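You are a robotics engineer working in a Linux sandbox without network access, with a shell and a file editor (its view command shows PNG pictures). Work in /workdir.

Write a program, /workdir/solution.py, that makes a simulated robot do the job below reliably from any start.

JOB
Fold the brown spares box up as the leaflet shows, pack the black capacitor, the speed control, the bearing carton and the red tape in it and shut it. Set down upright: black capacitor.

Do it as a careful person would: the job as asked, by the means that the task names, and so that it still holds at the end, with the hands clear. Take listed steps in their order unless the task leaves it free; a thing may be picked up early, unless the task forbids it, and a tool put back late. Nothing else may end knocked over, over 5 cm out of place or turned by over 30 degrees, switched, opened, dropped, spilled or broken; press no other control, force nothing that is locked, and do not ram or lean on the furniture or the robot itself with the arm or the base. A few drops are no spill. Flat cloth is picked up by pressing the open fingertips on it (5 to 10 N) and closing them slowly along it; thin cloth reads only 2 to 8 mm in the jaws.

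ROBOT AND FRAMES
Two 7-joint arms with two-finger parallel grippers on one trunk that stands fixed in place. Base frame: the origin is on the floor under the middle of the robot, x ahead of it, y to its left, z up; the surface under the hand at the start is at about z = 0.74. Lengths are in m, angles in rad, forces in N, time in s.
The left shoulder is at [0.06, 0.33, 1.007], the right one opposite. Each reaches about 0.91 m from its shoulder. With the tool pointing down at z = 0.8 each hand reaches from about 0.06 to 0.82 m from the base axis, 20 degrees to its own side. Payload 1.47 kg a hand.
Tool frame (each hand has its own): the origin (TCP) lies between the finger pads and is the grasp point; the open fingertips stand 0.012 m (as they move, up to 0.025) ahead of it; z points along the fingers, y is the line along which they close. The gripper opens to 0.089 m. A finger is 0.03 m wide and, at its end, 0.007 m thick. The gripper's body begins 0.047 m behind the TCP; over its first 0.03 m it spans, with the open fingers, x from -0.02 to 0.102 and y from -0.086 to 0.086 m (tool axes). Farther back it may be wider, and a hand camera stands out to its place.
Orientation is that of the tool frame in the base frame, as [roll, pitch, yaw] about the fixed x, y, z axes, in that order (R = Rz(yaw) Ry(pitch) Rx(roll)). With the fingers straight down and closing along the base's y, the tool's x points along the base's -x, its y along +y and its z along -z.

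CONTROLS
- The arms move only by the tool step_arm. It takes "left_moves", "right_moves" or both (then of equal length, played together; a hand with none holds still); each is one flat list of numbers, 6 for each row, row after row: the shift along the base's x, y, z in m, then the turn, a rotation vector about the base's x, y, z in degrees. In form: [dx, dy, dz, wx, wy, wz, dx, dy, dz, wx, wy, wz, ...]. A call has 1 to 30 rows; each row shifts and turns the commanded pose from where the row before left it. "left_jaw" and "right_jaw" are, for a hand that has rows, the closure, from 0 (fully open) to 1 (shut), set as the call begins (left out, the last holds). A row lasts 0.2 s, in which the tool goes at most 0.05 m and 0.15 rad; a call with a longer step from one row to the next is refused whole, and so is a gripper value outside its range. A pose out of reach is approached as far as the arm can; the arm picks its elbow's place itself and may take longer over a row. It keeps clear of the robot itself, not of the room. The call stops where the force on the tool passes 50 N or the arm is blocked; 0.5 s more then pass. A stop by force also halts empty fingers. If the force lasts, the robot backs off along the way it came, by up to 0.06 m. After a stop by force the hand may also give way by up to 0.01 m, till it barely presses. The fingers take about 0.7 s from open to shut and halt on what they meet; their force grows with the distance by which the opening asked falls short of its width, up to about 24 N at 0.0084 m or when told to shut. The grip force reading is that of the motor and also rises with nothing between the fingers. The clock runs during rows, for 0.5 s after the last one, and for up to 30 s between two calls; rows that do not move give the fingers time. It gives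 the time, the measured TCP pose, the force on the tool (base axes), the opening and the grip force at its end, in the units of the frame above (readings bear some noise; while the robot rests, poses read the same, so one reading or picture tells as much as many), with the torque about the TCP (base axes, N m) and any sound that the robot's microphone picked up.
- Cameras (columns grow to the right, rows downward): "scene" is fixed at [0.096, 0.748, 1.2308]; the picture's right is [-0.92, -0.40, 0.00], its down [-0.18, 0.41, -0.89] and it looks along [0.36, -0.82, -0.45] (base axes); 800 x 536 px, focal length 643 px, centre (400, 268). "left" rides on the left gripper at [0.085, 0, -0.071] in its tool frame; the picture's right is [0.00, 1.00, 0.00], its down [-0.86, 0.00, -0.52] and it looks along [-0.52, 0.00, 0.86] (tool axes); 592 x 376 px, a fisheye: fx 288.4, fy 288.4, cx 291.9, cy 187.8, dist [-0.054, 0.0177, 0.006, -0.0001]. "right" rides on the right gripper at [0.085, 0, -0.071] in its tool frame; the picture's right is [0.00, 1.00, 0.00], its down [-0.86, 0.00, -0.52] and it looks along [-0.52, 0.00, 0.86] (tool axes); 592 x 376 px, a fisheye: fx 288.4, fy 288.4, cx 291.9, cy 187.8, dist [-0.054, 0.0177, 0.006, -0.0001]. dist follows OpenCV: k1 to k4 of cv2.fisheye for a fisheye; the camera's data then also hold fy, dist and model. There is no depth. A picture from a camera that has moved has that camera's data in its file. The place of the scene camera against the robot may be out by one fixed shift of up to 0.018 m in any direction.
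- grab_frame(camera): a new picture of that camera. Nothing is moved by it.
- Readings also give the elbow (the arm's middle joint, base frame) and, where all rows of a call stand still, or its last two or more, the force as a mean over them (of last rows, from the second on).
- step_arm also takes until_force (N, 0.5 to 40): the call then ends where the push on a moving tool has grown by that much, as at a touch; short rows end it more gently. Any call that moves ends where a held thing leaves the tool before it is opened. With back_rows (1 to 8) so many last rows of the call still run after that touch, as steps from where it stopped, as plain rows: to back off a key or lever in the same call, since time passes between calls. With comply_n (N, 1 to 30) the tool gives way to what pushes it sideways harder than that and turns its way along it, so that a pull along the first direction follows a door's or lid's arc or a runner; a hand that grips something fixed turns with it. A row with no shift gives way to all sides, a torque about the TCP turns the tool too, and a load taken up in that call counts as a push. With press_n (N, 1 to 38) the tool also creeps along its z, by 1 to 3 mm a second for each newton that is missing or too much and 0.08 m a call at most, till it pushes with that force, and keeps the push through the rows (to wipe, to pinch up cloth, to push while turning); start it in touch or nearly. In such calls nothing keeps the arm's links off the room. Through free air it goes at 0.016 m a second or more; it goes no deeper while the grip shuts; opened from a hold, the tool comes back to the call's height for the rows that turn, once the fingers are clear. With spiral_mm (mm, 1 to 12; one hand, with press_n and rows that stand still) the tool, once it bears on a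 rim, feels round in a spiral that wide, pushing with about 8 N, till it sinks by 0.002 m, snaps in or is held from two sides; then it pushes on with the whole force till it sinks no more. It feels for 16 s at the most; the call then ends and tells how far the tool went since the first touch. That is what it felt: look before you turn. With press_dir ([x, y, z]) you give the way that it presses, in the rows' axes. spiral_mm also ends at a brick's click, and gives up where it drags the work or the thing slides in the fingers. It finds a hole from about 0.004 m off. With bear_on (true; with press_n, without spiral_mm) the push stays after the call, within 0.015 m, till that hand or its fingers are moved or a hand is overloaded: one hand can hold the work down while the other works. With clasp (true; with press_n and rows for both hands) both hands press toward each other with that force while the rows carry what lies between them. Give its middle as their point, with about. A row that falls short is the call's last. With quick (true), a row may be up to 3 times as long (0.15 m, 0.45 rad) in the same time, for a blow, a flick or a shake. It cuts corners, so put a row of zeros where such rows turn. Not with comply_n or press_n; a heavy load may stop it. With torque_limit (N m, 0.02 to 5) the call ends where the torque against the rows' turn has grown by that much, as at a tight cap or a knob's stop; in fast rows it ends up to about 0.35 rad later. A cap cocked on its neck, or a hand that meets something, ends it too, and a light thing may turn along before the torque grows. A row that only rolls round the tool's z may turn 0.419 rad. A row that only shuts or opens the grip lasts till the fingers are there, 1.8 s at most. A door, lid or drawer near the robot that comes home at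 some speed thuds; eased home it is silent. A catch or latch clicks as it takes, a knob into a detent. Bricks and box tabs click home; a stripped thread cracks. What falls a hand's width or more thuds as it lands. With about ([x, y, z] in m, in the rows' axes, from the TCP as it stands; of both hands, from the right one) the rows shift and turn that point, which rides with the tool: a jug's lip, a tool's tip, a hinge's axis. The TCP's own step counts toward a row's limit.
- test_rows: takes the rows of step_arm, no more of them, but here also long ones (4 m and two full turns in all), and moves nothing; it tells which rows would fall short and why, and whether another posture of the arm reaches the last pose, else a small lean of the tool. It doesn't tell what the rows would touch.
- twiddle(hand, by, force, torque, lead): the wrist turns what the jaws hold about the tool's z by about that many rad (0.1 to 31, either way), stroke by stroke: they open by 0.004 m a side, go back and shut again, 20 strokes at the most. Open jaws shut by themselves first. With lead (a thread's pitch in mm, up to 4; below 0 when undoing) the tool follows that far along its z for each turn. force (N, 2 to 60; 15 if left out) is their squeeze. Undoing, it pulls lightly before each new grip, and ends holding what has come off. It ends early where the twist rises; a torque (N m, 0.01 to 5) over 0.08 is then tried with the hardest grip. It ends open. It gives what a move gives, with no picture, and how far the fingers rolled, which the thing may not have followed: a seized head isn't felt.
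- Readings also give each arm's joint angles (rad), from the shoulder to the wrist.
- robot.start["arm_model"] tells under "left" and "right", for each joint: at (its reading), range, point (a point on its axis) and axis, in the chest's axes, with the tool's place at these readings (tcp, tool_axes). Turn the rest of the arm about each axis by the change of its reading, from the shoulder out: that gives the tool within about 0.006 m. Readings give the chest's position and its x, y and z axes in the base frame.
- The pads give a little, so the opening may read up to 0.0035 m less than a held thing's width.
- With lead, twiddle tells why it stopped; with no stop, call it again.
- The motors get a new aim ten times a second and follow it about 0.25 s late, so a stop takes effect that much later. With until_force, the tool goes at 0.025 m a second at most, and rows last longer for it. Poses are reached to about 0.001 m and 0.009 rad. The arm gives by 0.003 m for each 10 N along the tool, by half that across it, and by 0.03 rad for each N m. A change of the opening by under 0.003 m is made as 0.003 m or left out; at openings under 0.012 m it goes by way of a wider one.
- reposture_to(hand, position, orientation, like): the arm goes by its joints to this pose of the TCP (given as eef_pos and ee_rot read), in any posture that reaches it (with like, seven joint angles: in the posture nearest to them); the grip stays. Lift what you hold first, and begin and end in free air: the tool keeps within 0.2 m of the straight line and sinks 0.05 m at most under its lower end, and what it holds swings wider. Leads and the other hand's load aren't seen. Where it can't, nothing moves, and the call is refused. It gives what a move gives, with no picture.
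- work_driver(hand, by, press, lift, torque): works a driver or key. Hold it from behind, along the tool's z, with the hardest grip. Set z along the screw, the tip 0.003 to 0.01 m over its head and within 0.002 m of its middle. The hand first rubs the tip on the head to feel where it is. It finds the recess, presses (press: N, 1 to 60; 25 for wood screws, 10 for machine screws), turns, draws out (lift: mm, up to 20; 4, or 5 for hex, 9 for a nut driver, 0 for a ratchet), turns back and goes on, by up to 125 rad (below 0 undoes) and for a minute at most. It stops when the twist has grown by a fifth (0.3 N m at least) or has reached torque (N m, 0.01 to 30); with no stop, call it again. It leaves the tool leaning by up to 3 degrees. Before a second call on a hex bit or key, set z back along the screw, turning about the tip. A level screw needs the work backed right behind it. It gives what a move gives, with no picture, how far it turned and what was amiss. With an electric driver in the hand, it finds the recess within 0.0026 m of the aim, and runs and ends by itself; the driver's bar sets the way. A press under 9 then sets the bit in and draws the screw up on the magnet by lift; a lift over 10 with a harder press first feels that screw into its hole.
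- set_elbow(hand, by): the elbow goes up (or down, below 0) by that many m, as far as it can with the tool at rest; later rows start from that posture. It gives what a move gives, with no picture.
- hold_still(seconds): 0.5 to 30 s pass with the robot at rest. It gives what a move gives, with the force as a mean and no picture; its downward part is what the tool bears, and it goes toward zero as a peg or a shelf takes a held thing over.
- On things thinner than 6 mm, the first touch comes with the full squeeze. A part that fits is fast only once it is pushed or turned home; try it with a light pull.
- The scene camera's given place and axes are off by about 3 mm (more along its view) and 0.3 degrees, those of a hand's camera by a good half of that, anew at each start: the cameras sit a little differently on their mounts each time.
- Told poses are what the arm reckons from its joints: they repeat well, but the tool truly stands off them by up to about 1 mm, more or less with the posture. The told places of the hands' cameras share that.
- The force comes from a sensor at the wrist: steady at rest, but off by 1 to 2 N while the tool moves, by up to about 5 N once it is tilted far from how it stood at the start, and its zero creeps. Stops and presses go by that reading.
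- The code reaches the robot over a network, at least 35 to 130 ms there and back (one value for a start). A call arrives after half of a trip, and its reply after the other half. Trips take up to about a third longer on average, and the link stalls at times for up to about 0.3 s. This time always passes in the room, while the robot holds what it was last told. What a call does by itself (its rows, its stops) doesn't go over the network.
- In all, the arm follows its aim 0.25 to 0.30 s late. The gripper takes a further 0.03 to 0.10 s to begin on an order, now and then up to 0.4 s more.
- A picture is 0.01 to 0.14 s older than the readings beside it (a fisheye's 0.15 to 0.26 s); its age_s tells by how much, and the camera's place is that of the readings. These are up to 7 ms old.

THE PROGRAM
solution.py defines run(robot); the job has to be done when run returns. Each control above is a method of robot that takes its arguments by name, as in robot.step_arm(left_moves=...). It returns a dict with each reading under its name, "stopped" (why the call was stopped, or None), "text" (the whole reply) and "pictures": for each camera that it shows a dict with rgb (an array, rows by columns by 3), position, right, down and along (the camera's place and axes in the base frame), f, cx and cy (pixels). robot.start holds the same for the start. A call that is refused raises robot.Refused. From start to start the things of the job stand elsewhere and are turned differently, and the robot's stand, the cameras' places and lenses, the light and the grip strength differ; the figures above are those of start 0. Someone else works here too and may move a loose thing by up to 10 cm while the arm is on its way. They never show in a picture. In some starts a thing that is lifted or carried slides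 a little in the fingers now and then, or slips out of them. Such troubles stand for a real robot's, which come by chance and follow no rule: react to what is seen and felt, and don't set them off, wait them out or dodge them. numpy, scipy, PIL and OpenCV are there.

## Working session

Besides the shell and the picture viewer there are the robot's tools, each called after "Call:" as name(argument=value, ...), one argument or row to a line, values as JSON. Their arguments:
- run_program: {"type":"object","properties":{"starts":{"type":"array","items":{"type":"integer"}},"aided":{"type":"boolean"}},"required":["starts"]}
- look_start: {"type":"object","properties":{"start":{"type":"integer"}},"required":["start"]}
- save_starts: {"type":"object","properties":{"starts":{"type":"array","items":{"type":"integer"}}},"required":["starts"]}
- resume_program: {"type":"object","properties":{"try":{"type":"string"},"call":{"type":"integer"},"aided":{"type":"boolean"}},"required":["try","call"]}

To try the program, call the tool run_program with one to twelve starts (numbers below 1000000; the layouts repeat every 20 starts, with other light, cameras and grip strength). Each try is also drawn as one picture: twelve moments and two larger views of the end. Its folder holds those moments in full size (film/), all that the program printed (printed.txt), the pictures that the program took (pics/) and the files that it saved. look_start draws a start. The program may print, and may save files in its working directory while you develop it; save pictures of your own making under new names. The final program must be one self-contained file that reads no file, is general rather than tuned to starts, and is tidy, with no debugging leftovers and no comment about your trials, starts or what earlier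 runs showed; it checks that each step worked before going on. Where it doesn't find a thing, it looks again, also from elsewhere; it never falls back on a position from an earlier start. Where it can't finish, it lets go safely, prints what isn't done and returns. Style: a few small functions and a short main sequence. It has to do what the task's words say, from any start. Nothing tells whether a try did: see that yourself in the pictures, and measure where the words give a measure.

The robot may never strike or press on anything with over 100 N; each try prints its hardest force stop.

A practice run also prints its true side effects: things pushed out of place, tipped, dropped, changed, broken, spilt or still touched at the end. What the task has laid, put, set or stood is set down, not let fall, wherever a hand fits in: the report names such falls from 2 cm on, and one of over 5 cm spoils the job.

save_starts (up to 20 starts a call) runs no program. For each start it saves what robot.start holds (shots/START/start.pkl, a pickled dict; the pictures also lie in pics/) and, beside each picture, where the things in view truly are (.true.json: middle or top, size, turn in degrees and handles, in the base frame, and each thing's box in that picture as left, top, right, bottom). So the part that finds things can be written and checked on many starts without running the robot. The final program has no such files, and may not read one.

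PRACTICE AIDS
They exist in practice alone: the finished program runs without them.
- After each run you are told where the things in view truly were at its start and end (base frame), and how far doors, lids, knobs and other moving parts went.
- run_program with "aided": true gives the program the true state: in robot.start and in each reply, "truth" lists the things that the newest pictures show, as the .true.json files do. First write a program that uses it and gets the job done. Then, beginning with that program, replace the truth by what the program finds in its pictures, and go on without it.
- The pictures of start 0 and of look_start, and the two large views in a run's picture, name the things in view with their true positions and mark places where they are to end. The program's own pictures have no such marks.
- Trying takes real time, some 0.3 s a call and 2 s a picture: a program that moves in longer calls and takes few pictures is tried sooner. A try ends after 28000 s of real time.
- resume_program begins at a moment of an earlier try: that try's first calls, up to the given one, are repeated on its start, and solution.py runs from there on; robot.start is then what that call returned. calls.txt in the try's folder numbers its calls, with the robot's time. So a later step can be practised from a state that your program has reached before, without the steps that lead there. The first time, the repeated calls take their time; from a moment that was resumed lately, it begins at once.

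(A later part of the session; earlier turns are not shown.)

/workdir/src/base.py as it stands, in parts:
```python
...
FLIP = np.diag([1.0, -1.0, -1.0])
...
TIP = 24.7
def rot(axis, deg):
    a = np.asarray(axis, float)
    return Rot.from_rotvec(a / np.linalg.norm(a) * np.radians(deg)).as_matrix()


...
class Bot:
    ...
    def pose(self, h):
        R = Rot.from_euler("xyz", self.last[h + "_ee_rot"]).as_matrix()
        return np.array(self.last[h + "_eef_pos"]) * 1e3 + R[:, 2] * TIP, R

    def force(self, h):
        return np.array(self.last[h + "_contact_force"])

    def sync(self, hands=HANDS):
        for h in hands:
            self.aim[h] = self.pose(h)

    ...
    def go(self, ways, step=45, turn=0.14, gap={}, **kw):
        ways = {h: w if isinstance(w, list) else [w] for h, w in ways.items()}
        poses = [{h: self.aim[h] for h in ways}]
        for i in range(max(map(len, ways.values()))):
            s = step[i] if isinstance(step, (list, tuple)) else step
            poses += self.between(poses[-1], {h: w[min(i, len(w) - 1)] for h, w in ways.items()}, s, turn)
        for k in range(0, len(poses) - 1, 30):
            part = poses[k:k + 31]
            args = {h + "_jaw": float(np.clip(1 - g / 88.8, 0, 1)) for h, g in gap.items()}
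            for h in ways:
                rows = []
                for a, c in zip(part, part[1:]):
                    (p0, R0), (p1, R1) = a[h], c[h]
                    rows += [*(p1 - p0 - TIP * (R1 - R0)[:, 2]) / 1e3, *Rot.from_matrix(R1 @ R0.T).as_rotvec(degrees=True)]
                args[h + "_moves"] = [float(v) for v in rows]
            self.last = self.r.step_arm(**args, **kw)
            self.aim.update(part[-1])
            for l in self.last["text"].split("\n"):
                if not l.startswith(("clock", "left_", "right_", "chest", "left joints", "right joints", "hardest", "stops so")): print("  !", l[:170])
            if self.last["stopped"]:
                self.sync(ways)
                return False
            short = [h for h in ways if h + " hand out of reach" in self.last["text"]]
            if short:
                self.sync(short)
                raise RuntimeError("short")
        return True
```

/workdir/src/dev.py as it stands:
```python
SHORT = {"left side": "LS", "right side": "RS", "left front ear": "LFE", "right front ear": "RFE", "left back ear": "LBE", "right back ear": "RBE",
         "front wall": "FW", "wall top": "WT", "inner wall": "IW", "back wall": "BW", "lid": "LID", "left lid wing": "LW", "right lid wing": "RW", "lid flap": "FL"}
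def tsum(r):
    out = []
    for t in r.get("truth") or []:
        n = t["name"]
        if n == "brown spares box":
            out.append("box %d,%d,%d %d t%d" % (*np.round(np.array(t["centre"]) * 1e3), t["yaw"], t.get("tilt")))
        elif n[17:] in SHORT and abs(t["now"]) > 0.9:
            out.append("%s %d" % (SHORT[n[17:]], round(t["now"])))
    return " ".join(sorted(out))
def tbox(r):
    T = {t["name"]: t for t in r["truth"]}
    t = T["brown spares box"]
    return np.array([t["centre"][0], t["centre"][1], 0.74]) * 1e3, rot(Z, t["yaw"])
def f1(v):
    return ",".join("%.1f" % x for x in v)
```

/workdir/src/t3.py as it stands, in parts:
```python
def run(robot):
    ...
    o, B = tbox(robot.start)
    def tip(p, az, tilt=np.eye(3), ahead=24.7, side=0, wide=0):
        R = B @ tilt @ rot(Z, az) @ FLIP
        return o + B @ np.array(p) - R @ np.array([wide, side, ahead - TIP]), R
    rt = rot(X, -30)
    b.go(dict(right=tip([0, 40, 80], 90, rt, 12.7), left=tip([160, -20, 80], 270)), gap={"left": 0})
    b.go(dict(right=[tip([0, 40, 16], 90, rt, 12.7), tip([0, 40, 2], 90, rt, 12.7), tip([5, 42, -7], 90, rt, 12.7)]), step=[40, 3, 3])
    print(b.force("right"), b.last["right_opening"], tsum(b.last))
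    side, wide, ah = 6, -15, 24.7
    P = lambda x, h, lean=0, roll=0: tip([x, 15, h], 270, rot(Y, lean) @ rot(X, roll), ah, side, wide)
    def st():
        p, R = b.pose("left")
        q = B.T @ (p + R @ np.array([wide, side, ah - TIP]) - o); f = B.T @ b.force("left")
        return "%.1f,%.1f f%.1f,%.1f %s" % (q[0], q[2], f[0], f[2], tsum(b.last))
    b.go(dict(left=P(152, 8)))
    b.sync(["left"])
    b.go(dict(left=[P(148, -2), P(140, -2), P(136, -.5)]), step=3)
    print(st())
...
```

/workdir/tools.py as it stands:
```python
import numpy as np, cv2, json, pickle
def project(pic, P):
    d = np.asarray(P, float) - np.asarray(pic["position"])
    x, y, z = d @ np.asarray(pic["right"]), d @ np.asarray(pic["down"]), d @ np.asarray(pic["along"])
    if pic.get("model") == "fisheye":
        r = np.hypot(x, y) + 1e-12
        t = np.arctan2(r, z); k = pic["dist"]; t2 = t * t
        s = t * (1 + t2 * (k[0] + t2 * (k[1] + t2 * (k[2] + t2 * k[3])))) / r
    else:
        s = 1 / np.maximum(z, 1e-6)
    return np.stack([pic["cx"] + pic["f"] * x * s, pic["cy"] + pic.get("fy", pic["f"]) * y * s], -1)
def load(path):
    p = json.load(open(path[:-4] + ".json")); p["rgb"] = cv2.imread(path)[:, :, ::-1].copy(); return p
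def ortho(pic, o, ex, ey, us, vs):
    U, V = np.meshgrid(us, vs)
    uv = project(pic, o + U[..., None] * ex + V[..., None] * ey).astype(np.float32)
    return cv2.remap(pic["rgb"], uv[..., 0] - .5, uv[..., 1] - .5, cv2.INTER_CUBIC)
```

Call:
run_program(
  starts=[3],
  aided=true,
)

```text
start 3: the program ran to its end; ended at 26 s after 15 calls; force stops 0; side effects: spares box is still touched; picture: runs/012_start3/film.png
truly, at the start (base frame, m): brown spares box middle [0.589, 0.152, 0.741], turned 166.0 degrees; black capacitor middle [0.624, -0.295, 0.768], turned -155.0 degrees; brown spares box inside top [0.588, 0.15, 0.743], turned 166.0 degrees; speed control middle [0.58, -0.422, 0.77], turned -166.0 degrees; bearing carton middle [0.659, -0.394, 0.764], turned -152.0 degrees; red tape middle [0.546, -0.326, 0.761], turned -160.0 degrees; brown spares box right back ear middle [0.446, 0.079, 0.741], turned to 0.0 degrees (shut 90.0, open 0.0); brown spares box right side middle [0.472, 0.182, 0.741], turned to 0.0 degrees (shut 90.0, open 0.0); brown spares box back wall middle [0.563, 0.049, 0.741], turned to -0.0 degrees (shut 90.0, open 0.0); brown spares box right lid wing middle [0.43, -0.024, 0.741], turned to 0.0 degrees (shut 90.0, open 0.0); brown spares box right front ear middle [0.498, 0.286, 0.741], turned to -0.0 degrees (shut 90.0, open 0.0); brown spares box lid middle [0.538, -0.048, 0.741], turned to 0.0 degrees (shut 90.0, open 0.0); brown spares box front wall middle [0.615, 0.254, 0.741], turned to -0.0 degrees (shut 90.0, open 0.0); brown spares box wall top middle [0.622, 0.281, 0.741], turned to -0.0 degrees (shut 90.0, open 0.0); brown spares box left back ear middle [0.68, 0.02, 0.741], turned to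 0.0 degrees (shut 90.0, open 0.0); brown spares box left side middle [0.706, 0.122, 0.741], turned to 0.0 degrees (shut 90.0, open 0.0)
truly, at the end (base frame, m): brown spares box middle [0.591, 0.152, 0.741], turned 166.0 degrees; black capacitor middle [0.624, -0.295, 0.768], turned -155.0 degrees; brown spares box inside top [0.591, 0.15, 0.743], turned 166.0 degrees; speed control middle [0.58, -0.422, 0.77], turned -166.0 degrees; bearing carton middle [0.659, -0.394, 0.764], turned -152.0 degrees; red tape middle [0.546, -0.326, 0.761], turned -160.0 degrees; brown spares box right side middle [0.474, 0.182, 0.741], turned to 0.0 degrees (shut 90.0, open 0.0); brown spares box back wall middle [0.565, 0.05, 0.741], turned to 0.1 degrees (shut 90.0, open 0.0); brown spares box right front ear middle [0.501, 0.286, 0.742], turned to 0.7 degrees (shut 90.0, open 0.0); brown spares box right back ear middle [0.448, 0.08, 0.742], turned to 1.4 degrees (shut 90.0, open 0.0); brown spares box left side middle [0.708, 0.122, 0.741], turned to 0.1 degrees (shut 90.0, open 0.0); brown spares box left back ear middle [0.681, 0.02, 0.741], turned to 0.1 degrees (shut 90.0, open 0.0); brown spares box front wall middle [0.618, 0.254, 0.742], turned to 0.1 degrees (shut 90.0, open 0.0); brown spares box lid middle [0.54, -0.048, 0.742], turned to -0.1 degrees (shut 90.0, open 0.0); brown spares box wall top middle [0.624, 0.281, 0.742], turned to 0.0 degrees (shut 90.0, open 0.0); brown spares box left front ear middle [0.735, 0.226, 0.742], turned to -0.0 degrees (shut 90.0, open 0.0)
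truly, parts that move: brown spares box right back ear turns from 90 (shut) to 0 (open) degrees: 0 at the start, 0 to 1.4 on the way, 1.4 at the end; brown spares box right side turns from 90 (shut) to 0 (open) degrees: 0 at the start, -0.2 to 0.1 on the way, 0 at the end; brown spares box back wall turns from 90 (shut) to 0 (open) degrees: -0 at the start, -0 to 0.1 on the way, 0.1 at the end; brown spares box right lid wing turns from 90 (shut) to 0 (open) degrees: 0 at the start, 0 to 0 on the way, 0 at the end; brown spares box right front ear turns from 90 (shut) to 0 (open) degrees: -0 at the start, -0 to 0.7 on the way, 0.7 at the end; brown spares box lid turns from 90 (shut) to 0 (open) degrees: 0 at the start, -0.1 to 0 on the way, -0.1 at the end; brown spares box front wall turns from 90 (shut) to 0 (open) degrees: -0 at the start, -0 to 0.1 on the way, 0.1 at the end; brown spares box wall top turns from 90 (shut) to 0 (open) degrees: -0 at the start, -0 to -0 on the way, 0 at the end
[-1.  -1.4 20.3] 0.0891 box 589,152,741 166 t0
142.9,-1.0 f11.7,7.3 box 590,152,741 166 t0
10 135.5,6.6 f3.2,10.4 box 591,152,741 166 t0
20 135.0,11.6 f7.3,23.5 box 591,152,741 166 t0
30 134.8,16.6 f12.4,36.6 RBE 1 box 591,152,741 166 t0
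134.7,16.6 f10.1,27.0 RBE 1 box 591,152,741 166 t0
134.6,16.7 f9.8,20.6 RBE 1 box 591,152,741 166 t0
133.7,17.0 f6.8,12.7 RBE 1 box 591,152,741 166 t0
129.5,19.1 f-0.1,0.3 RBE 1 box 591,152,741 166 t0
125.1,24.1 f0.0,0.0 RBE 1 box 591,152,741 166 t0
119.4,28.9 f-0.7,0.0 RBE 1 box 591,152,741 166 t0
off 150.4,24.7 f-0.3,-0.1 RBE 1 box 591,152,741 166 t0
```

```bash
cd /workdir; sed -i 's/side, wide, ah = 6, -15, 24.7/side, wide, ah = 6, 15, 24.7/; s/tip(\[x, 15, h\]/tip([x, -10, h]/' src/t3.py; cat src/base.py src/dev.py src/t3.py > solution.py
```

```text
(no output)
```

Call:
run_program(
  starts=[3],
  aided=true,
)

```text
start 3: the program ran to its end; ended at 26 s after 15 calls; force stops 0; side effects: spares box is still touched; picture: runs/013_start3/film.png
truly, at the start (base frame, m): brown spares box middle [0.589, 0.152, 0.741], turned 166.0 degrees; black capacitor middle [0.624, -0.295, 0.768], turned -155.0 degrees; brown spares box inside top [0.588, 0.15, 0.743], turned 166.0 degrees; speed control middle [0.58, -0.422, 0.77], turned -166.0 degrees; bearing carton middle [0.659, -0.394, 0.764], turned -152.0 degrees; red tape middle [0.546, -0.326, 0.761], turned -160.0 degrees; brown spares box right back ear middle [0.446, 0.079, 0.741], turned to 0.0 degrees (shut 90.0, open 0.0); brown spares box right side middle [0.472, 0.182, 0.741], turned to 0.0 degrees (shut 90.0, open 0.0); brown spares box back wall middle [0.563, 0.049, 0.741], turned to -0.0 degrees (shut 90.0, open 0.0); brown spares box right lid wing middle [0.43, -0.024, 0.741], turned to 0.0 degrees (shut 90.0, open 0.0); brown spares box right front ear middle [0.498, 0.286, 0.741], turned to -0.0 degrees (shut 90.0, open 0.0); brown spares box lid middle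 [0.538, -0.048, 0.741], turned to 0.0 degrees (shut 90.0, open 0.0); brown spares box front wall middle [0.615, 0.254, 0.741], turned to -0.0 degrees (shut 90.0, open 0.0); brown spares box wall top middle [0.622, 0.281, 0.741], turned to -0.0 degrees (shut 90.0, open 0.0); brown spares box left back ear middle [0.68, 0.02, 0.741], turned to 0.0 degrees (shut 90.0, open 0.0); brown spares box left side middle [0.706, 0.122, 0.741], turned to 0.0 degrees (shut 90.0, open 0.0)
truly, at the end (base frame, m): brown spares box middle [0.591, 0.152, 0.741], turned 166.0 degrees; black capacitor middle [0.624, -0.295, 0.768], turned -155.0 degrees; brown spares box inside top [0.591, 0.15, 0.743], turned 166.0 degrees; speed control middle [0.58, -0.422, 0.77], turned -166.0 degrees; bearing carton middle [0.659, -0.394, 0.764], turned -152.0 degrees; red tape middle [0.546, -0.326, 0.761], turned -160.0 degrees; brown spares box back wall middle [0.565, 0.049, 0.741], turned to 0.1 degrees (shut 90.0, open 0.0); brown spares box right side middle [0.474, 0.182, 0.741], turned to 0.1 degrees (shut 90.0, open 0.0); brown spares box right front ear middle [0.501, 0.286, 0.742], turned to 0.1 degrees (shut 90.0, open 0.0); brown spares box left side middle [0.708, 0.122, 0.741], turned to 0.1 degrees (shut 90.0, open 0.0); brown spares box right back ear middle [0.448, 0.08, 0.742], turned to 0.2 degrees (shut 90.0, open 0.0); brown spares box left back ear middle [0.681, 0.02, 0.741], turned to 0.1 degrees (shut 90.0, open 0.0); brown spares box front wall middle [0.618, 0.254, 0.742], turned to 0.2 degrees (shut 90.0, open 0.0); brown spares box lid middle [0.54, -0.048, 0.742], turned to -0.1 degrees (shut 90.0, open 0.0); brown spares box wall top middle [0.625, 0.281, 0.742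], turned to 0.0 degrees (shut 90.0, open 0.0); brown spares box left front ear middle [0.735, 0.226, 0.742], turned to -0.0 degrees (shut 90.0, open 0.0)
truly, parts that move: brown spares box right back ear turns from 90 (shut) to 0 (open) degrees: 0 at the start, 0 to 0.2 on the way, 0.2 at the end; brown spares box right side turns from 90 (shut) to 0 (open) degrees: 0 at the start, 0 to 0.1 on the way, 0.1 at the end; brown spares box back wall turns from 90 (shut) to 0 (open) degrees: -0 at the start, -0 to 0.1 on the way, 0.1 at the end; brown spares box right lid wing turns from 90 (shut) to 0 (open) degrees: 0 at the start, 0 to 0 on the way, 0 at the end; brown spares box right front ear turns from 90 (shut) to 0 (open) degrees: -0 at the start, -0 to 0.1 on the way, 0.1 at the end; brown spares box lid turns from 90 (shut) to 0 (open) degrees: 0 at the start, -0.1 to 0 on the way, -0.1 at the end; brown spares box front wall turns from 90 (shut) to 0 (open) degrees: -0 at the start, -0 to 0.2 on the way, 0.2 at the end; brown spares box wall top turns from 90 (shut) to 0 (open) degrees: -0 at the start, -0 to -0 on the way, 0 at the end
[-1.  -1.5 20.5] 0.0891 box 589,152,741 166 t0
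143.1,-1.0 f11.9,7.2 box 590,152,741 166 t0
10 136.3,2.1 f-0.2,0.6 box 591,152,741 166 t0
20 136.5,2.2 f-0.2,1.2 box 591,152,741 166 t0
30 136.4,2.4 f-0.3,0.4 box 591,152,741 166 t0
134.6,6.7 f-0.3,0.0 box 591,152,741 166 t0
133.9,10.6 f-0.3,0.0 box 591,152,741 166 t0
132.4,13.1 f-0.5,0.1 box 591,152,741 166 t0
129.0,19.2 f-0.1,0.1 box 591,152,741 166 t0
124.8,24.2 f0.2,0.0 box 591,152,741 166 t0
119.5,28.7 f-0.2,-0.1 box 591,152,741 166 t0
off 150.0,24.6 f-0.3,0.0 box 591,152,741 166 t0
```

```bash
cd /workdir
cat > src/t3.py <<'EOF'
def run(robot):
    b = Bot(robot)
    o, B = tbox(robot.start)
    def tip(p, az, tilt=np.eye(3), ahead=24.7, side=0, wide=0):
        R = B @ tilt @ rot(Z, az) @ FLIP
        return o + B @ np.array(p) - R @ np.array([wide, side, ahead - TIP]), R
    rt = rot(X, -30)
    b.go(dict(right=tip([0, 50, 80], 90, rt, 12.7), left=tip([160, -20, 80], 270)), gap={"left": 0})
    b.go(dict(right=[tip([0, 50, 16], 90, rt, 12.7), tip([0, 50, 2], 90, rt, 12.7), tip([7, 53, -10], 90, rt, 12.7)]), step=[40, 3, 3])
    for name, gap, az, side, wide, seq in [
        ("pad", 30, 270, -15, 0, [(137, -.5, 7, 0), (137, 5, 7, 0), (137, 9, 12, 0), (136, 13, 15, 0), (135, 16, 15, 0)]),
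        ("padroll", 30, 270, -15, 0, [(137, -.5, 7, 0), (137, 6, 10, 0), (137, 7, 10, 20), (136, 13, 10, 25), (135, 16, 10, 25)]),
        ("outlean", 0, 270, 6, 0, [(137, -1.5, 0, 0), (137, 4, 6, 0), (137, 8, 25, 0), (136, 13, 30, 0), (135, 16, 30, 0)]),
        ("side", 0, 0, 0, -15, [(136, -1.5, 0, 0), (136, 5, 0, 0), (136, 9, 8, 0), (135, 13, 15, 0), (134, 16, 15, 0)]),
        ("sideroll", 0, 0, 0, -15, [(136, -1.5, 0, 0), (136, 6, 3, 0), (136, 8, 5, 30), (135, 13, 10, 30), (134, 16, 15, 30)]),
        ]:
        ah = 24.7 if gap == 0 else 25.2
        P = lambda x, h, lean=0, roll=0: tip([x, -25, h], az, rot(Y, lean) @ rot(X, roll), ah, side, wide)
        def st():
            p, R = b.pose("left")
            q = B.T @ (p + R @ np.array([wide, side, ah - TIP]) - o); f = B.T @ b.force("left")
            a = [t["now"] for t in b.last["truth"] if t["name"].endswith("right side")]
            return "(%.1f,%.1f f%.1f,%.1f a%s)" % (q[0], q[2], f[0], f[2], a[0])
        b.go(dict(left=P(155, 30, seq[0][2])), gap={"left": gap})
        b.go(dict(left=P(152, 8, seq[0][2])))
        b.sync(["left"])
        b.go(dict(left=P(149, *seq[0][1:])), step=3)
        out = []
        for s in seq:
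            b.go(dict(left=P(*s)), step=3)
            out.append(st())
        b.go(dict(left=P(155, 20)), step=10)
        print(name, *out, tsum(b.last))
EOF
cat src/base.py src/dev.py src/t3.py > solution.py
```

```text
(no output)
```

Call:
run_program(
  starts=[3],
  aided=true,
)

```text
start 3: the program ran to its end; ended at 91 s after 51 calls; force stops 0; side effects: spares box is still touched; picture: runs/014_start3/film.png
truly, at the start (base frame, m): brown spares box middle [0.589, 0.152, 0.741], turned 166.0 degrees; black capacitor middle [0.624, -0.295, 0.768], turned -155.0 degrees; brown spares box inside top [0.588, 0.15, 0.743], turned 166.0 degrees; speed control middle [0.58, -0.422, 0.77], turned -166.0 degrees; bearing carton middle [0.659, -0.394, 0.764], turned -152.0 degrees; red tape middle [0.546, -0.326, 0.761], turned -160.0 degrees; brown spares box right back ear middle [0.446, 0.079, 0.741], turned to 0.0 degrees (shut 90.0, open 0.0); brown spares box right side middle [0.472, 0.182, 0.741], turned to 0.0 degrees (shut 90.0, open 0.0); brown spares box back wall middle [0.563, 0.049, 0.741], turned to -0.0 degrees (shut 90.0, open 0.0); brown spares box right lid wing middle [0.43, -0.024, 0.741], turned to 0.0 degrees (shut 90.0, open 0.0); brown spares box right front ear middle [0.498, 0.286, 0.741], turned to -0.0 degrees (shut 90.0, open 0.0); brown spares box lid middle [0.538, -0.048, 0.741], turned to 0.0 degrees (shut 90.0, open 0.0); brown spares box front wall middle [0.615, 0.254, 0.741], turned to -0.0 degrees (shut 90.0, open 0.0); brown spares box wall top middle [0.622, 0.281, 0.741], turned to -0.0 degrees (shut 90.0, open 0.0); brown spares box left back ear middle [0.68, 0.02, 0.741], turned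 to 0.0 degrees (shut 90.0, open 0.0); brown spares box left side middle [0.706, 0.122, 0.741], turned to 0.0 degrees (shut 90.0, open 0.0)
truly, at the end (base frame, m): brown spares box middle [0.593, 0.151, 0.741], turned 165.0 degrees; black capacitor middle [0.624, -0.295, 0.768], turned -155.0 degrees; brown spares box inside top [0.592, 0.15, 0.743], turned 165.0 degrees; speed control middle [0.58, -0.422, 0.77], turned -166.0 degrees; bearing carton middle [0.659, -0.394, 0.764], turned -152.0 degrees; red tape middle [0.546, -0.326, 0.761], turned -160.0 degrees; brown spares box back wall middle [0.566, 0.049, 0.742], turned to 0.2 degrees (shut 90.0, open 0.0); brown spares box right side middle [0.476, 0.182, 0.742], turned to 0.8 degrees (shut 90.0, open 0.0); brown spares box right front ear middle [0.504, 0.286, 0.742], turned to -0.0 degrees (shut 90.0, open 0.0); brown spares box right back ear middle [0.449, 0.081, 0.742], turned to 0.1 degrees (shut 90.0, open 0.0); brown spares box left back ear middle [0.682, 0.019, 0.742], turned to 0.1 degrees (shut 90.0, open 0.0); brown spares box left side middle [0.709, 0.12, 0.742], turned to 0.1 degrees (shut 90.0, open 0.0); brown spares box lid middle [0.54, -0.048, 0.742], turned to -0.2 degrees (shut 90.0, open 0.0); brown spares box front wall middle [0.62, 0.253, 0.742], turned to -0.0 degrees (shut 90.0, open 0.0); brown spares box right lid wing middle [0.432, -0.023, 0.742], turned to -0.0 degrees (shut 90.0, open 0.0); brown spares box wall top middle [0.627, 0.28, 0.742], turned to -0.0 degrees (shut 90.0, open 0.0)
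truly, parts that move: brown spares box right back ear turns from 90 (shut) to 0 (open) degrees: 0 at the start, 0 to 0.1 on the way, 0.1 at the end; brown spares box right side turns from 90 (shut) to 0 (open) degrees: 0 at the start, 0 to 10.1 on the way, 0.8 at the end; brown spares box back wall turns from 90 (shut) to 0 (open) degrees: -0 at the start, -0 to 0.2 on the way, 0.2 at the end; brown spares box right lid wing turns from 90 (shut) to 0 (open) degrees: 0 at the start, 0 to 0 on the way, -0 at the end; brown spares box right front ear turns from 90 (shut) to 0 (open) degrees: -0 at the start, -0 to -0 on the way, -0 at the end; brown spares box lid turns from 90 (shut) to 0 (open) degrees: 0 at the start, -0.2 to 0 on the way, -0.2 at the end; brown spares box front wall turns from 90 (shut) to 0 (open) degrees: -0 at the start, -0 to -0 on the way, -0 at the end; brown spares box wall top turns from 90 (shut) to 0 (open) degrees: -0 at the start, -0 to -0 on the way, -0 at the end
pad (142.8,-0.4 f9.3,7.4 a0.0) (142.8,1.3 f6.2,-0.3 a2.1) (142.1,5.8 f5.4,-1.5 a6.9) (141.3,9.2 f4.4,-1.9 a10.1) (135.7,15.4 f-0.4,0.4 a0.1) box 590,152,741 166 t0
padroll (142.3,-0.1 f7.7,3.8 a0.0) (141.8,4.2 f6.3,-0.4 a4.8) (137.4,8.2 f-0.7,1.5 a0.0) (136.5,13.4 f-0.2,0.1 a0.1) (135.0,16.2 f-0.1,-0.2 a0.1) box 590,152,741 166 t0
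outlean (143.0,-0.9 f11.3,5.9 a0.1) (142.3,2.3 f5.7,-0.9 a3.9) (136.8,8.6 f-0.2,-0.3 a0.8) (135.9,13.6 f-0.3,-0.2 a0.8) (134.8,16.3 f-0.1,-0.3 a0.8) box 592,152,741 165 t0
side (141.7,-1.0 f11.4,9.0 a0.6) (141.2,1.6 f7.0,-1.1 a3.6) (140.1,6.3 f5.1,-1.4 a8.1) (134.7,13.4 f-0.3,0.1 a0.1) (134.1,15.8 f-0.4,-0.1 a0.1) box 593,151,741 165 t0
sideroll (140.5,-0.8 f10.1,7.8 a0.0) (140.2,3.3 f4.7,-1.3 a4.8) (136.6,7.3 f0.0,0.6 a0.8) (134.9,12.6 f-0.1,0.0 a0.8) (133.0,14.4 f0.1,-0.1 a0.8) box 593,151,741 165 t0
```

```bash
cd /workdir
python3 -c "
from tools import *
ims=[]
for i in range(20):
    p=load(f'shots/{i}/pics/000_scene.png')
    im=ortho(p,np.array([0,0,.74]),np.array([0,-1.,0]),np.array([-1.,0,0]),np.arange(-.7,.75,.004),np.arange(-1.1,-.05,.004)).copy()
    im=np.clip(im*(120/im.mean()),0,255).astype(np.uint8)
    for x in np.arange(.2,1.1,.2):
        for y in np.arange(-.6,.7,.2): cv2.circle(im,(int((.7-y)/.004),int((1.1-x)/.004)),1,(0,255,255),-1)
    cv2.putText(im,str(i),(5,20),0,.7,(255,0,0),2)
    ims.append(im[:,:,::-1])
cv2.imwrite('v/a.png',np.vstack([np.hstack(ims[r*5:r*5+5]) for r in range(4)]))
"
```

```text
(no output)
```

View /workdir/v/a.png

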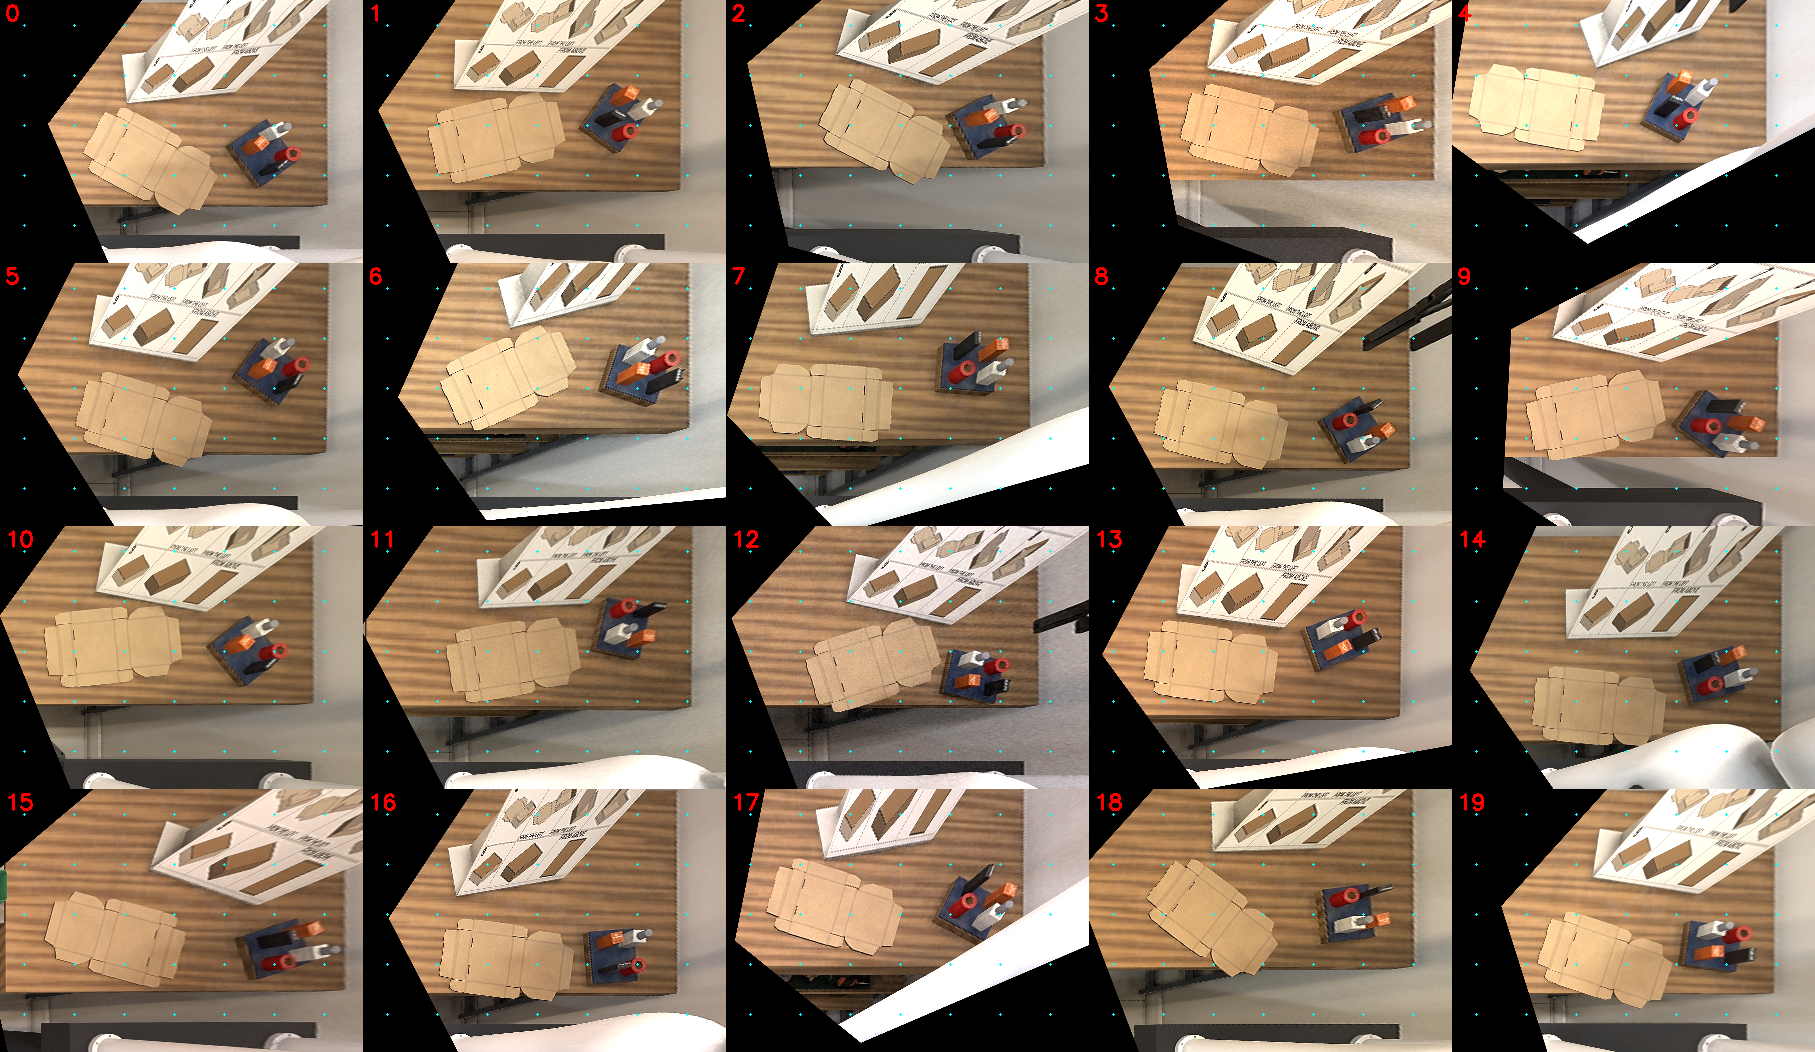

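```bash
cd /workdir
cat > src/t3.py <<'EOF'
def run(robot):
    b = Bot(robot)
    o, B = tbox(robot.start)
    def tip(p, az, tilt=np.eye(3), ahead=24.7, side=0, wide=0):
        R = B @ tilt @ rot(Z, az) @ FLIP
        return o + B @ np.array(p) - R @ np.array([wide, side, ahead - TIP]), R
    rt = rot(X, -30)
    b.go(dict(right=tip([0, 50, 80], 90, rt, 12.7), left=tip([200, -60, 180], 270)), gap={"left": 0})
    b.go(dict(right=tip([0, 50, 16], 90, rt, 12.7)))
    b.sync(["right"])
    b.go(dict(right=tip([2, 50, 3], 90, rt, 12.7)), step=3)
    print(b.force("right"))
    o, B = np.array([483., 140, 740]), rot(Z, 180)
    b.go(dict(right=tip([2, 50, 3], 90, rt, 12.7)), step=8)
    print(b.force("right"), tsum(b.last))
    b.go(dict(right=tip([6, 52, -7], 90, rt, 12.7)), step=3)
    print(b.force("right"), tsum(b.last))
    o, B = tbox(b.last)
    side, wide, ah = 6, 0, 24.7
    P = lambda x, h, lean=0, roll=0: tip([x, -25, h], 270, rot(Y, lean) @ rot(X, roll), ah, side, wide)
    def st():
        p, R = b.pose("left")
        q = B.T @ (p + R @ np.array([wide, side, ah - TIP]) - o); f = B.T @ b.force("left")
        return "%.1f,%.1f f%.1f,%.1f %s" % (q[0], q[2], f[0], f[2], tsum(b.last))
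    b.go(dict(left=[P(165, 30, 40), P(165, -10, 40)]))
    b.sync(["left"])
    A = lambda a, r=32: P(96.5 + r * np.cos(np.radians(a)) + 1.3 * np.sin(np.radians(a)), 1.3 + r * np.sin(np.radians(a)) - 1.3 * np.cos(np.radians(a)), 40)
    b.go(dict(left=P(140, -10, 40)), step=8)
    for top, back in ((10, -20), (25, -10), (45, 0), (70, 10), (90, 20), (110, 30), (130, 50), (150, 60)):
        b.go(dict(left=[A(a) for a in np.linspace(back, top, 6)[1:]]), step=5)
        s = st()
        b.go(dict(left=[A(a) for a in np.linspace(top, back, 6)[1:]]), step=8)
        print(s, "-> off", st())
    b.last = robot.hold_still(seconds=5)
    print(st())
    b.last = robot.hold_still(seconds=25)
    print(st())
EOF
cat src/base.py src/dev.py src/t3.py > solution.py
```

```text
(no output)
```

Call:
run_program(
  starts=[3],
  aided=true,
)

```text
start 3: the program ran to its end; ended at 94 s after 26 calls; force stops 8, the hardest at 58 N; side effects: spares box is still touched; picture: runs/015_start3/film.png
truly, at the start (base frame, m): brown spares box middle [0.589, 0.152, 0.741], turned 166.0 degrees; black capacitor middle [0.624, -0.295, 0.768], turned -155.0 degrees; brown spares box inside top [0.588, 0.15, 0.743], turned 166.0 degrees; speed control middle [0.58, -0.422, 0.77], turned -166.0 degrees; bearing carton middle [0.659, -0.394, 0.764], turned -152.0 degrees; red tape middle [0.546, -0.326, 0.761], turned -160.0 degrees; brown spares box right back ear middle [0.446, 0.079, 0.741], turned to 0.0 degrees (shut 90.0, open 0.0); brown spares box right side middle [0.472, 0.182, 0.741], turned to 0.0 degrees (shut 90.0, open 0.0); brown spares box back wall middle [0.563, 0.049, 0.741], turned to -0.0 degrees (shut 90.0, open 0.0); brown spares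 box right lid wing middle [0.43, -0.024, 0.741], turned to 0.0 degrees (shut 90.0, open 0.0); brown spares box right front ear middle [0.498, 0.286, 0.741], turned to -0.0 degrees (shut 90.0, open 0.0); brown spares box lid middle [0.538, -0.048, 0.741], turned to 0.0 degrees (shut 90.0, open 0.0); brown spares box front wall middle [0.615, 0.254, 0.741], turned to -0.0 degrees (shut 90.0, open 0.0); brown spares box wall top middle [0.622, 0.281, 0.741], turned to -0.0 degrees (shut 90.0, open 0.0); brown spares box left back ear middle [0.68, 0.02, 0.741], turned to 0.0 degrees (shut 90.0, open 0.0); brown spares box left side middle [0.706, 0.122, 0.741], turned to 0.0 degrees (shut 90.0, open 0.0)
truly, at the end (base frame, m): brown spares box middle [0.531, 0.141, 0.741], turned 169.0 degrees; black capacitor middle [0.624, -0.295, 0.768], turned -155.0 degrees; brown spares box inside top [0.53, 0.14, 0.743], turned 169.0 degrees; speed control middle [0.58, -0.422, 0.77], turned -166.0 degrees; bearing carton middle [0.659, -0.394, 0.764], turned -152.0 degrees; red tape middle [0.546, -0.326, 0.761], turned -160.0 degrees; brown spares box right side middle [0.413, 0.165, 0.742], turned to 0.1 degrees (shut 90.0, open 0.0); brown spares box back wall middle [0.51, 0.038, 0.741], turned to 0.0 degrees (shut 90.0, open 0.0); brown spares box right front ear middle [0.434, 0.27, 0.742], turned to -0.0 degrees (shut 90.0, open 0.0); brown spares box right back ear middle [0.392, 0.062, 0.742], turned to 0.1 degrees (shut 90.0, open 0.0); brown spares box lid middle [0.49, -0.061, 0.741], turned to -0.0 degrees (shut 90.0, open 0.0); brown spares box left back ear middle [0.628, 0.014, 0.742], turned to 0.1 degrees (shut 90.0, open 0.0); brown spares box right lid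 wing middle [0.381, -0.042, 0.742], turned to 0.1 degrees (shut 90.0, open 0.0); brown spares box front wall middle [0.552, 0.245, 0.741], turned to -0.0 degrees (shut 90.0, open 0.0); brown spares box left side middle [0.649, 0.117, 0.742], turned to 0.2 degrees (shut 90.0, open 0.0); brown spares box wall top middle [0.557, 0.272, 0.741], turned to 0.0 degrees (shut 90.0, open 0.0)
truly, parts that move: brown spares box right back ear turns from 90 (shut) to 0 (open) degrees: 0 at the start, 0 to 0.1 on the way, 0.1 at the end; brown spares box right side turns from 90 (shut) to 0 (open) degrees: 0 at the start, 0 to 0.1 on the way, 0.1 at the end; brown spares box back wall turns from 90 (shut) to 0 (open) degrees: -0 at the start, -0 to 0.1 on the way, 0 at the end; brown spares box right lid wing turns from 90 (shut) to 0 (open) degrees: 0 at the start, 0 to 0.1 on the way, 0.1 at the end; brown spares box right front ear turns from 90 (shut) to 0 (open) degrees: -0 at the start, -0 to -0 on the way, -0 at the end; brown spares box lid turns from 90 (shut) to 0 (open) degrees: 0 at the start, -0.1 to 0 on the way, -0 at the end; brown spares box front wall turns from 90 (shut) to 0 (open) degrees: -0 at the start, -0 to -0 on the way, -0 at the end; brown spares box wall top turns from 90 (shut) to 0 (open) degrees: -0 at the start, -0 to -0 on the way, 0 at the end
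[-3.7 -0.7 10.1]
[2.1 0.8 7.3] box 532,140,741 169 t0
[ 3.   1.6 19.5] box 531,140,741 169 t0
  ! stopped in row 4 (left hand): the force on the tool passed its limit at 58 N (the readings are from after the stop); the commanded pose is now the measured one
  ! stopped in row 6 (left hand): the force on the tool passed its limit at 55 N (the readings are from after the stop); the commanded pose is now the measured one
154.9,-10.0 f1.1,-1.0 box 532,140,741 169 t0 -> off 153.1,-8.8 f3.9,0.9 box 531,140,741 169 t0
  ! stopped in row 2 (left hand): the force on the tool passed its limit at 51 N (the readings are from after the stop); the commanded pose is now the measured one
148.6,-1.5 f42.9,-23.9 box 531,140,741 169 t0 -> off 148.8,-1.1 f2.0,2.6 box 531,140,741 169 t0
142.2,5.2 f38.6,-26.3 box 531,140,741 169 t0 -> off 144.7,3.8 f33.6,15.3 box 530,140,741 169 t0
  ! stopped in row 11 (left hand): the force on the tool passed its limit at 51 N (the readings are from after the stop); the commanded pose is now the measured one
144.9,3.4 f6.8,-1.6 box 530,140,741 169 t0 -> off 144.0,5.3 f36.6,2.4 box 530,140,741 169 t0
  ! stopped in row 6 (left hand): the force on the tool passed its limit at 50 N (the readings are from after the stop); the commanded pose is now the measured one
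  ! stopped in row 7 (left hand): the force on the tool passed its limit at 52 N (the readings are from after the stop); the commanded pose is now the measured one
145.4,4.0 f3.5,-0.5 box 530,141,741 169 t0 -> off 144.8,4.4 f6.0,-2.2 box 530,141,741 169 t0
  ! stopped in row 12 (left hand): the force on the tool passed its limit at 53 N (the readings are from after the stop); the commanded pose is now the measured one
  ! stopped in row 6 (left hand): the force on the tool passed its limit at 54 N (the readings are from after the stop); the commanded pose is now the measured one
145.0,6.1 f2.7,-2.1 box 530,141,741 169 t0 -> off 144.7,6.0 f5.3,-1.8 box 531,141,741 169 t0
78.5,27.8 f-0.2,0.1 box 531,141,741 169 t0 -> off 119.7,26.3 f-0.5,-0.1 box 531,141,741 169 t0
71.3,19.4 f-0.1,-0.1 box 531,141,741 169 t0 -> off 115.3,29.3 f-0.5,-0.1 box 531,141,741 169 t0
115.0,29.4 f-0.5,-0.1 box 531,141,741 169 t0
115.0,29.4 f-0.5,0.1 box 531,141,741 169 t0
```

```bash
cd /workdir
python3 - <<'EOF'
s=open('src/base.py').read()
s=s.replace('''                self.sync(ways)
                return False''','''                self.sync(ways)
                if "until_force" not in kw: raise RuntimeError("stopped")
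                return False''')
open('src/base.py','w').write(s)
s=open('src/t3.py').read()
a=s.index('    b.go(dict(right=tip([0, 50, 80]'); e=s.index('    side, wide, ah')
s=s[:a]+'''    b.go(dict(left=[tip([0, 60, 80], 180, ahead=12.7), tip([0, 60, 10], 180, ahead=12.7)]))
    b.sync(["left"])
    b.go(dict(left=tip([0, 60, 0], 180, ahead=12.7)), step=3)
    print(b.force("left"), tsum(b.last))
    b.go(dict(left=tip([30, 60, 0], 180, ahead=12.7)), step=8)
    print(b.force("left"), tsum(b.last))
    b.go(dict(left=tip([30, 60, 0], 190, ahead=12.7)), turn=0.05)
    print(b.force("left"), tsum(b.last))
    b.go(dict(left=tip([30, 60, 20], 190, ahead=12.7)))
    o, B = tbox(b.last)
    b.go(dict(left=[tip([-170, 55, 20], 180, ahead=12.7), tip([-170, 55, 8], 180, ahead=12.7)]))
    b.sync(["left"])
    b.go(dict(left=tip([-168, 55, -1.2], 180, ahead=12.7)), step=3)
    o, B = np.array([483., 140, 740]), rot(Z, 180)
    b.go(dict(left=tip([-158, 55, -1.2], 179, ahead=12.7)), step=5)
    print(b.force("left"), tsum(b.last))
    b.go(dict(left=[tip([-165, 55, 80], 180, ahead=12.7), tip([170, -40, 80], 270)]), gap={"left": 0})
    o, B = tbox(b.last)
    assert o[0] < 492
    b.go(dict(right=[tip([0, 50, 80], 90, rt, 12.7), tip([0, 50, 16], 90, rt, 12.7)]))
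    b.sync(["right"])
    b.go(dict(right=[tip([0, 50, 8], 90, rt, 12.7), tip([7, 52, -6], 90, rt, 12.7)]), step=3)
    print(b.force("right"), tsum(b.last))
'''+s[e:]
open('src/t3.py','w').write(s)
EOF
cat src/base.py src/dev.py src/t3.py > solution.py
```

```text
(no output)
```

Call:
run_program(
  starts=[3],
  aided=true,
)

```text
start 3: the program crashed; ended at 35 s after 13 calls; force stops 0; side effects: spares box is still touched; picture: runs/016_start3/film.png
truly, at the start (base frame, m): brown spares box middle [0.589, 0.152, 0.741], turned 166.0 degrees; black capacitor middle [0.624, -0.295, 0.768], turned -155.0 degrees; brown spares box inside top [0.588, 0.15, 0.743], turned 166.0 degrees; speed control middle [0.58, -0.422, 0.77], turned -166.0 degrees; bearing carton middle [0.659, -0.394, 0.764], turned -152.0 degrees; red tape middle [0.546, -0.326, 0.761], turned -160.0 degrees; brown spares box right back ear middle [0.446, 0.079, 0.741], turned to 0.0 degrees (shut 90.0, open 0.0); brown spares box right side middle [0.472, 0.182, 0.741], turned to 0.0 degrees (shut 90.0, open 0.0); brown spares box back wall middle [0.563, 0.049, 0.741], turned to -0.0 degrees (shut 90.0, open 0.0); brown spares box right lid wing middle [0.43, -0.024, 0.741], turned to 0.0 degrees (shut 90.0, open 0.0); brown spares box right front ear middle [0.498, 0.286, 0.741], turned to -0.0 degrees (shut 90.0, open 0.0); brown spares box lid middle [0.538, -0.048, 0.741], turned to 0.0 degrees (shut 90.0, open 0.0); brown spares box front wall middle [0.615, 0.254, 0.741], turned to -0.0 degrees (shut 90.0, open 0.0); brown spares box wall top middle [0.622, 0.281, 0.741], turned to -0.0 degrees (shut 90.0, open 0.0); brown spares box left back ear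 middle [0.68, 0.02, 0.741], turned to 0.0 degrees (shut 90.0, open 0.0); brown spares box left side middle [0.706, 0.122, 0.741], turned to 0.0 degrees (shut 90.0, open 0.0)
truly, at the end (base frame, m): brown spares box middle [0.486, 0.164, 0.741], turned 175.0 degrees; black capacitor middle [0.624, -0.295, 0.768], turned -155.0 degrees; brown spares box inside top [0.486, 0.162, 0.743], turned 175.0 degrees; speed control middle [0.58, -0.422, 0.77], turned -166.0 degrees; bearing carton middle [0.659, -0.394, 0.764], turned -152.0 degrees; red tape middle [0.546, -0.326, 0.761], turned -160.0 degrees; brown spares box back wall middle [0.476, 0.058, 0.741], turned to 0.1 degrees (shut 90.0, open 0.0); brown spares box right side middle [0.366, 0.175, 0.741], turned to 0.0 degrees (shut 90.0, open 0.0); brown spares box right front ear middle [0.376, 0.282, 0.742], turned to 0.0 degrees (shut 90.0, open 0.0); brown spares box right back ear middle [0.356, 0.07, 0.741], turned to 0.0 degrees (shut 90.0, open 0.0); brown spares box left back ear middle [0.596, 0.048, 0.741], turned to 0.1 degrees (shut 90.0, open 0.0); brown spares box left side middle [0.606, 0.152, 0.742], turned to 0.1 degrees (shut 90.0, open 0.0); brown spares box lid middle [0.467, -0.042, 0.742], turned to -0.1 degrees (shut 90.0, open 0.0); brown spares box front wall middle [0.496, 0.269, 0.742], turned to 0.0 degrees (shut 90.0, open 0.0); brown spares box right lid wing middle [0.356, -0.034, 0.742], turned to 0.0 degrees (shut 90.0, open 0.0); brown spares box wall top middle [0.498, 0.296, 0.742], turned to 0.0 degrees (shut 90.0, open 0.0)
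truly, parts that move: brown spares box right back ear turns from 90 (shut) to 0 (open) degrees: 0 at the start, 0 to 0 on the way, 0 at the end; brown spares box right side turns from 90 (shut) to 0 (open) degrees: 0 at the start, 0 to 0 on the way, 0 at the end; brown spares box back wall turns from 90 (shut) to 0 (open) degrees: -0 at the start, -0 to 0.1 on the way, 0.1 at the end; brown spares box right lid wing turns from 90 (shut) to 0 (open) degrees: 0 at the start, 0 to 0 on the way, 0 at the end; brown spares box right front ear turns from 90 (shut) to 0 (open) degrees: -0 at the start, -0 to -0 on the way, 0 at the end; brown spares box lid turns from 90 (shut) to 0 (open) degrees: 0 at the start, -0.1 to 0 on the way, -0.1 at the end; brown spares box front wall turns from 90 (shut) to 0 (open) degrees: -0 at the start, -0 to -0 on the way, 0 at the end; brown spares box wall top turns from 90 (shut) to 0 (open) degrees: -0 at the start, -0 to -0 on the way, 0 at the end
[-1.3  0.3  3.7] box 589,152,741 166 t0
[ 2.1 -0.2  4.3] box 572,156,741 166 t0
[0.5 1.  5.4] box 572,156,741 166 t0
[-0.1  0.4  0.4] box 486,163,742 175 t0
[ 0.  -0.8 20.9] box 486,164,741 175 t0
  ! left hand out of reach, approached as far as the arm can: row 5 (row 5: joint 4, 7 at its end (1 is at the shoulder); short by 0.009 m and 0.087 rad)
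Traceback (most recent call last):
  File "solution.py", line 148, in run
    b.go(dict(left=[P(165, 30, 40), P(165, -10, 40)]))
    ~~~~^^^^^^^^^^^^^^^^^^^^^^^^^^^^^^^^^^^^^^^^^^^^^^
  File "solution.py", line 93, in go
    raise RuntimeError("short")
RuntimeError: short
```

```bash
cd /workdir
python3 - <<'EOF'
s=open('src/t3.py').read()
a=s.index('    b.go(dict(left=[tip([0, 60, 80]'); e=s.index('    side, wide, ah')
s=s[:a]+s[e:]
s=s.replace(', 40)',', 12)')
s=s.replace("A = lambda a, r=32: P(","A = lambda a, r=32: P(96.5 + 47 * np.cos(np.radians(a)) - (2 if 0 <= a < 40 else -8 if a < 0 else 0), 47 * np.sin(np.radians(max(a, 0))) - 10, 12) if a < 75 else P(")
s=s.replace("    b.go(dict(left=P(140, -10, 12)), step=8)\n","")
s=s.replace("(2 if 0 <= a < 40","(7 if 0 <= a < 30 else 2 if 0 <= a")
s=s.replace("((10, -20), (25, -10), (45, 0), (70, 10), (90, 20)","((20, -5), (45, -11.2), (70, -17.5), (90, 20)")
open('src/t3.py','w').write(s)
EOF
cat src/base.py src/dev.py src/t3.py > solution.py
```

```text
(no output)
```

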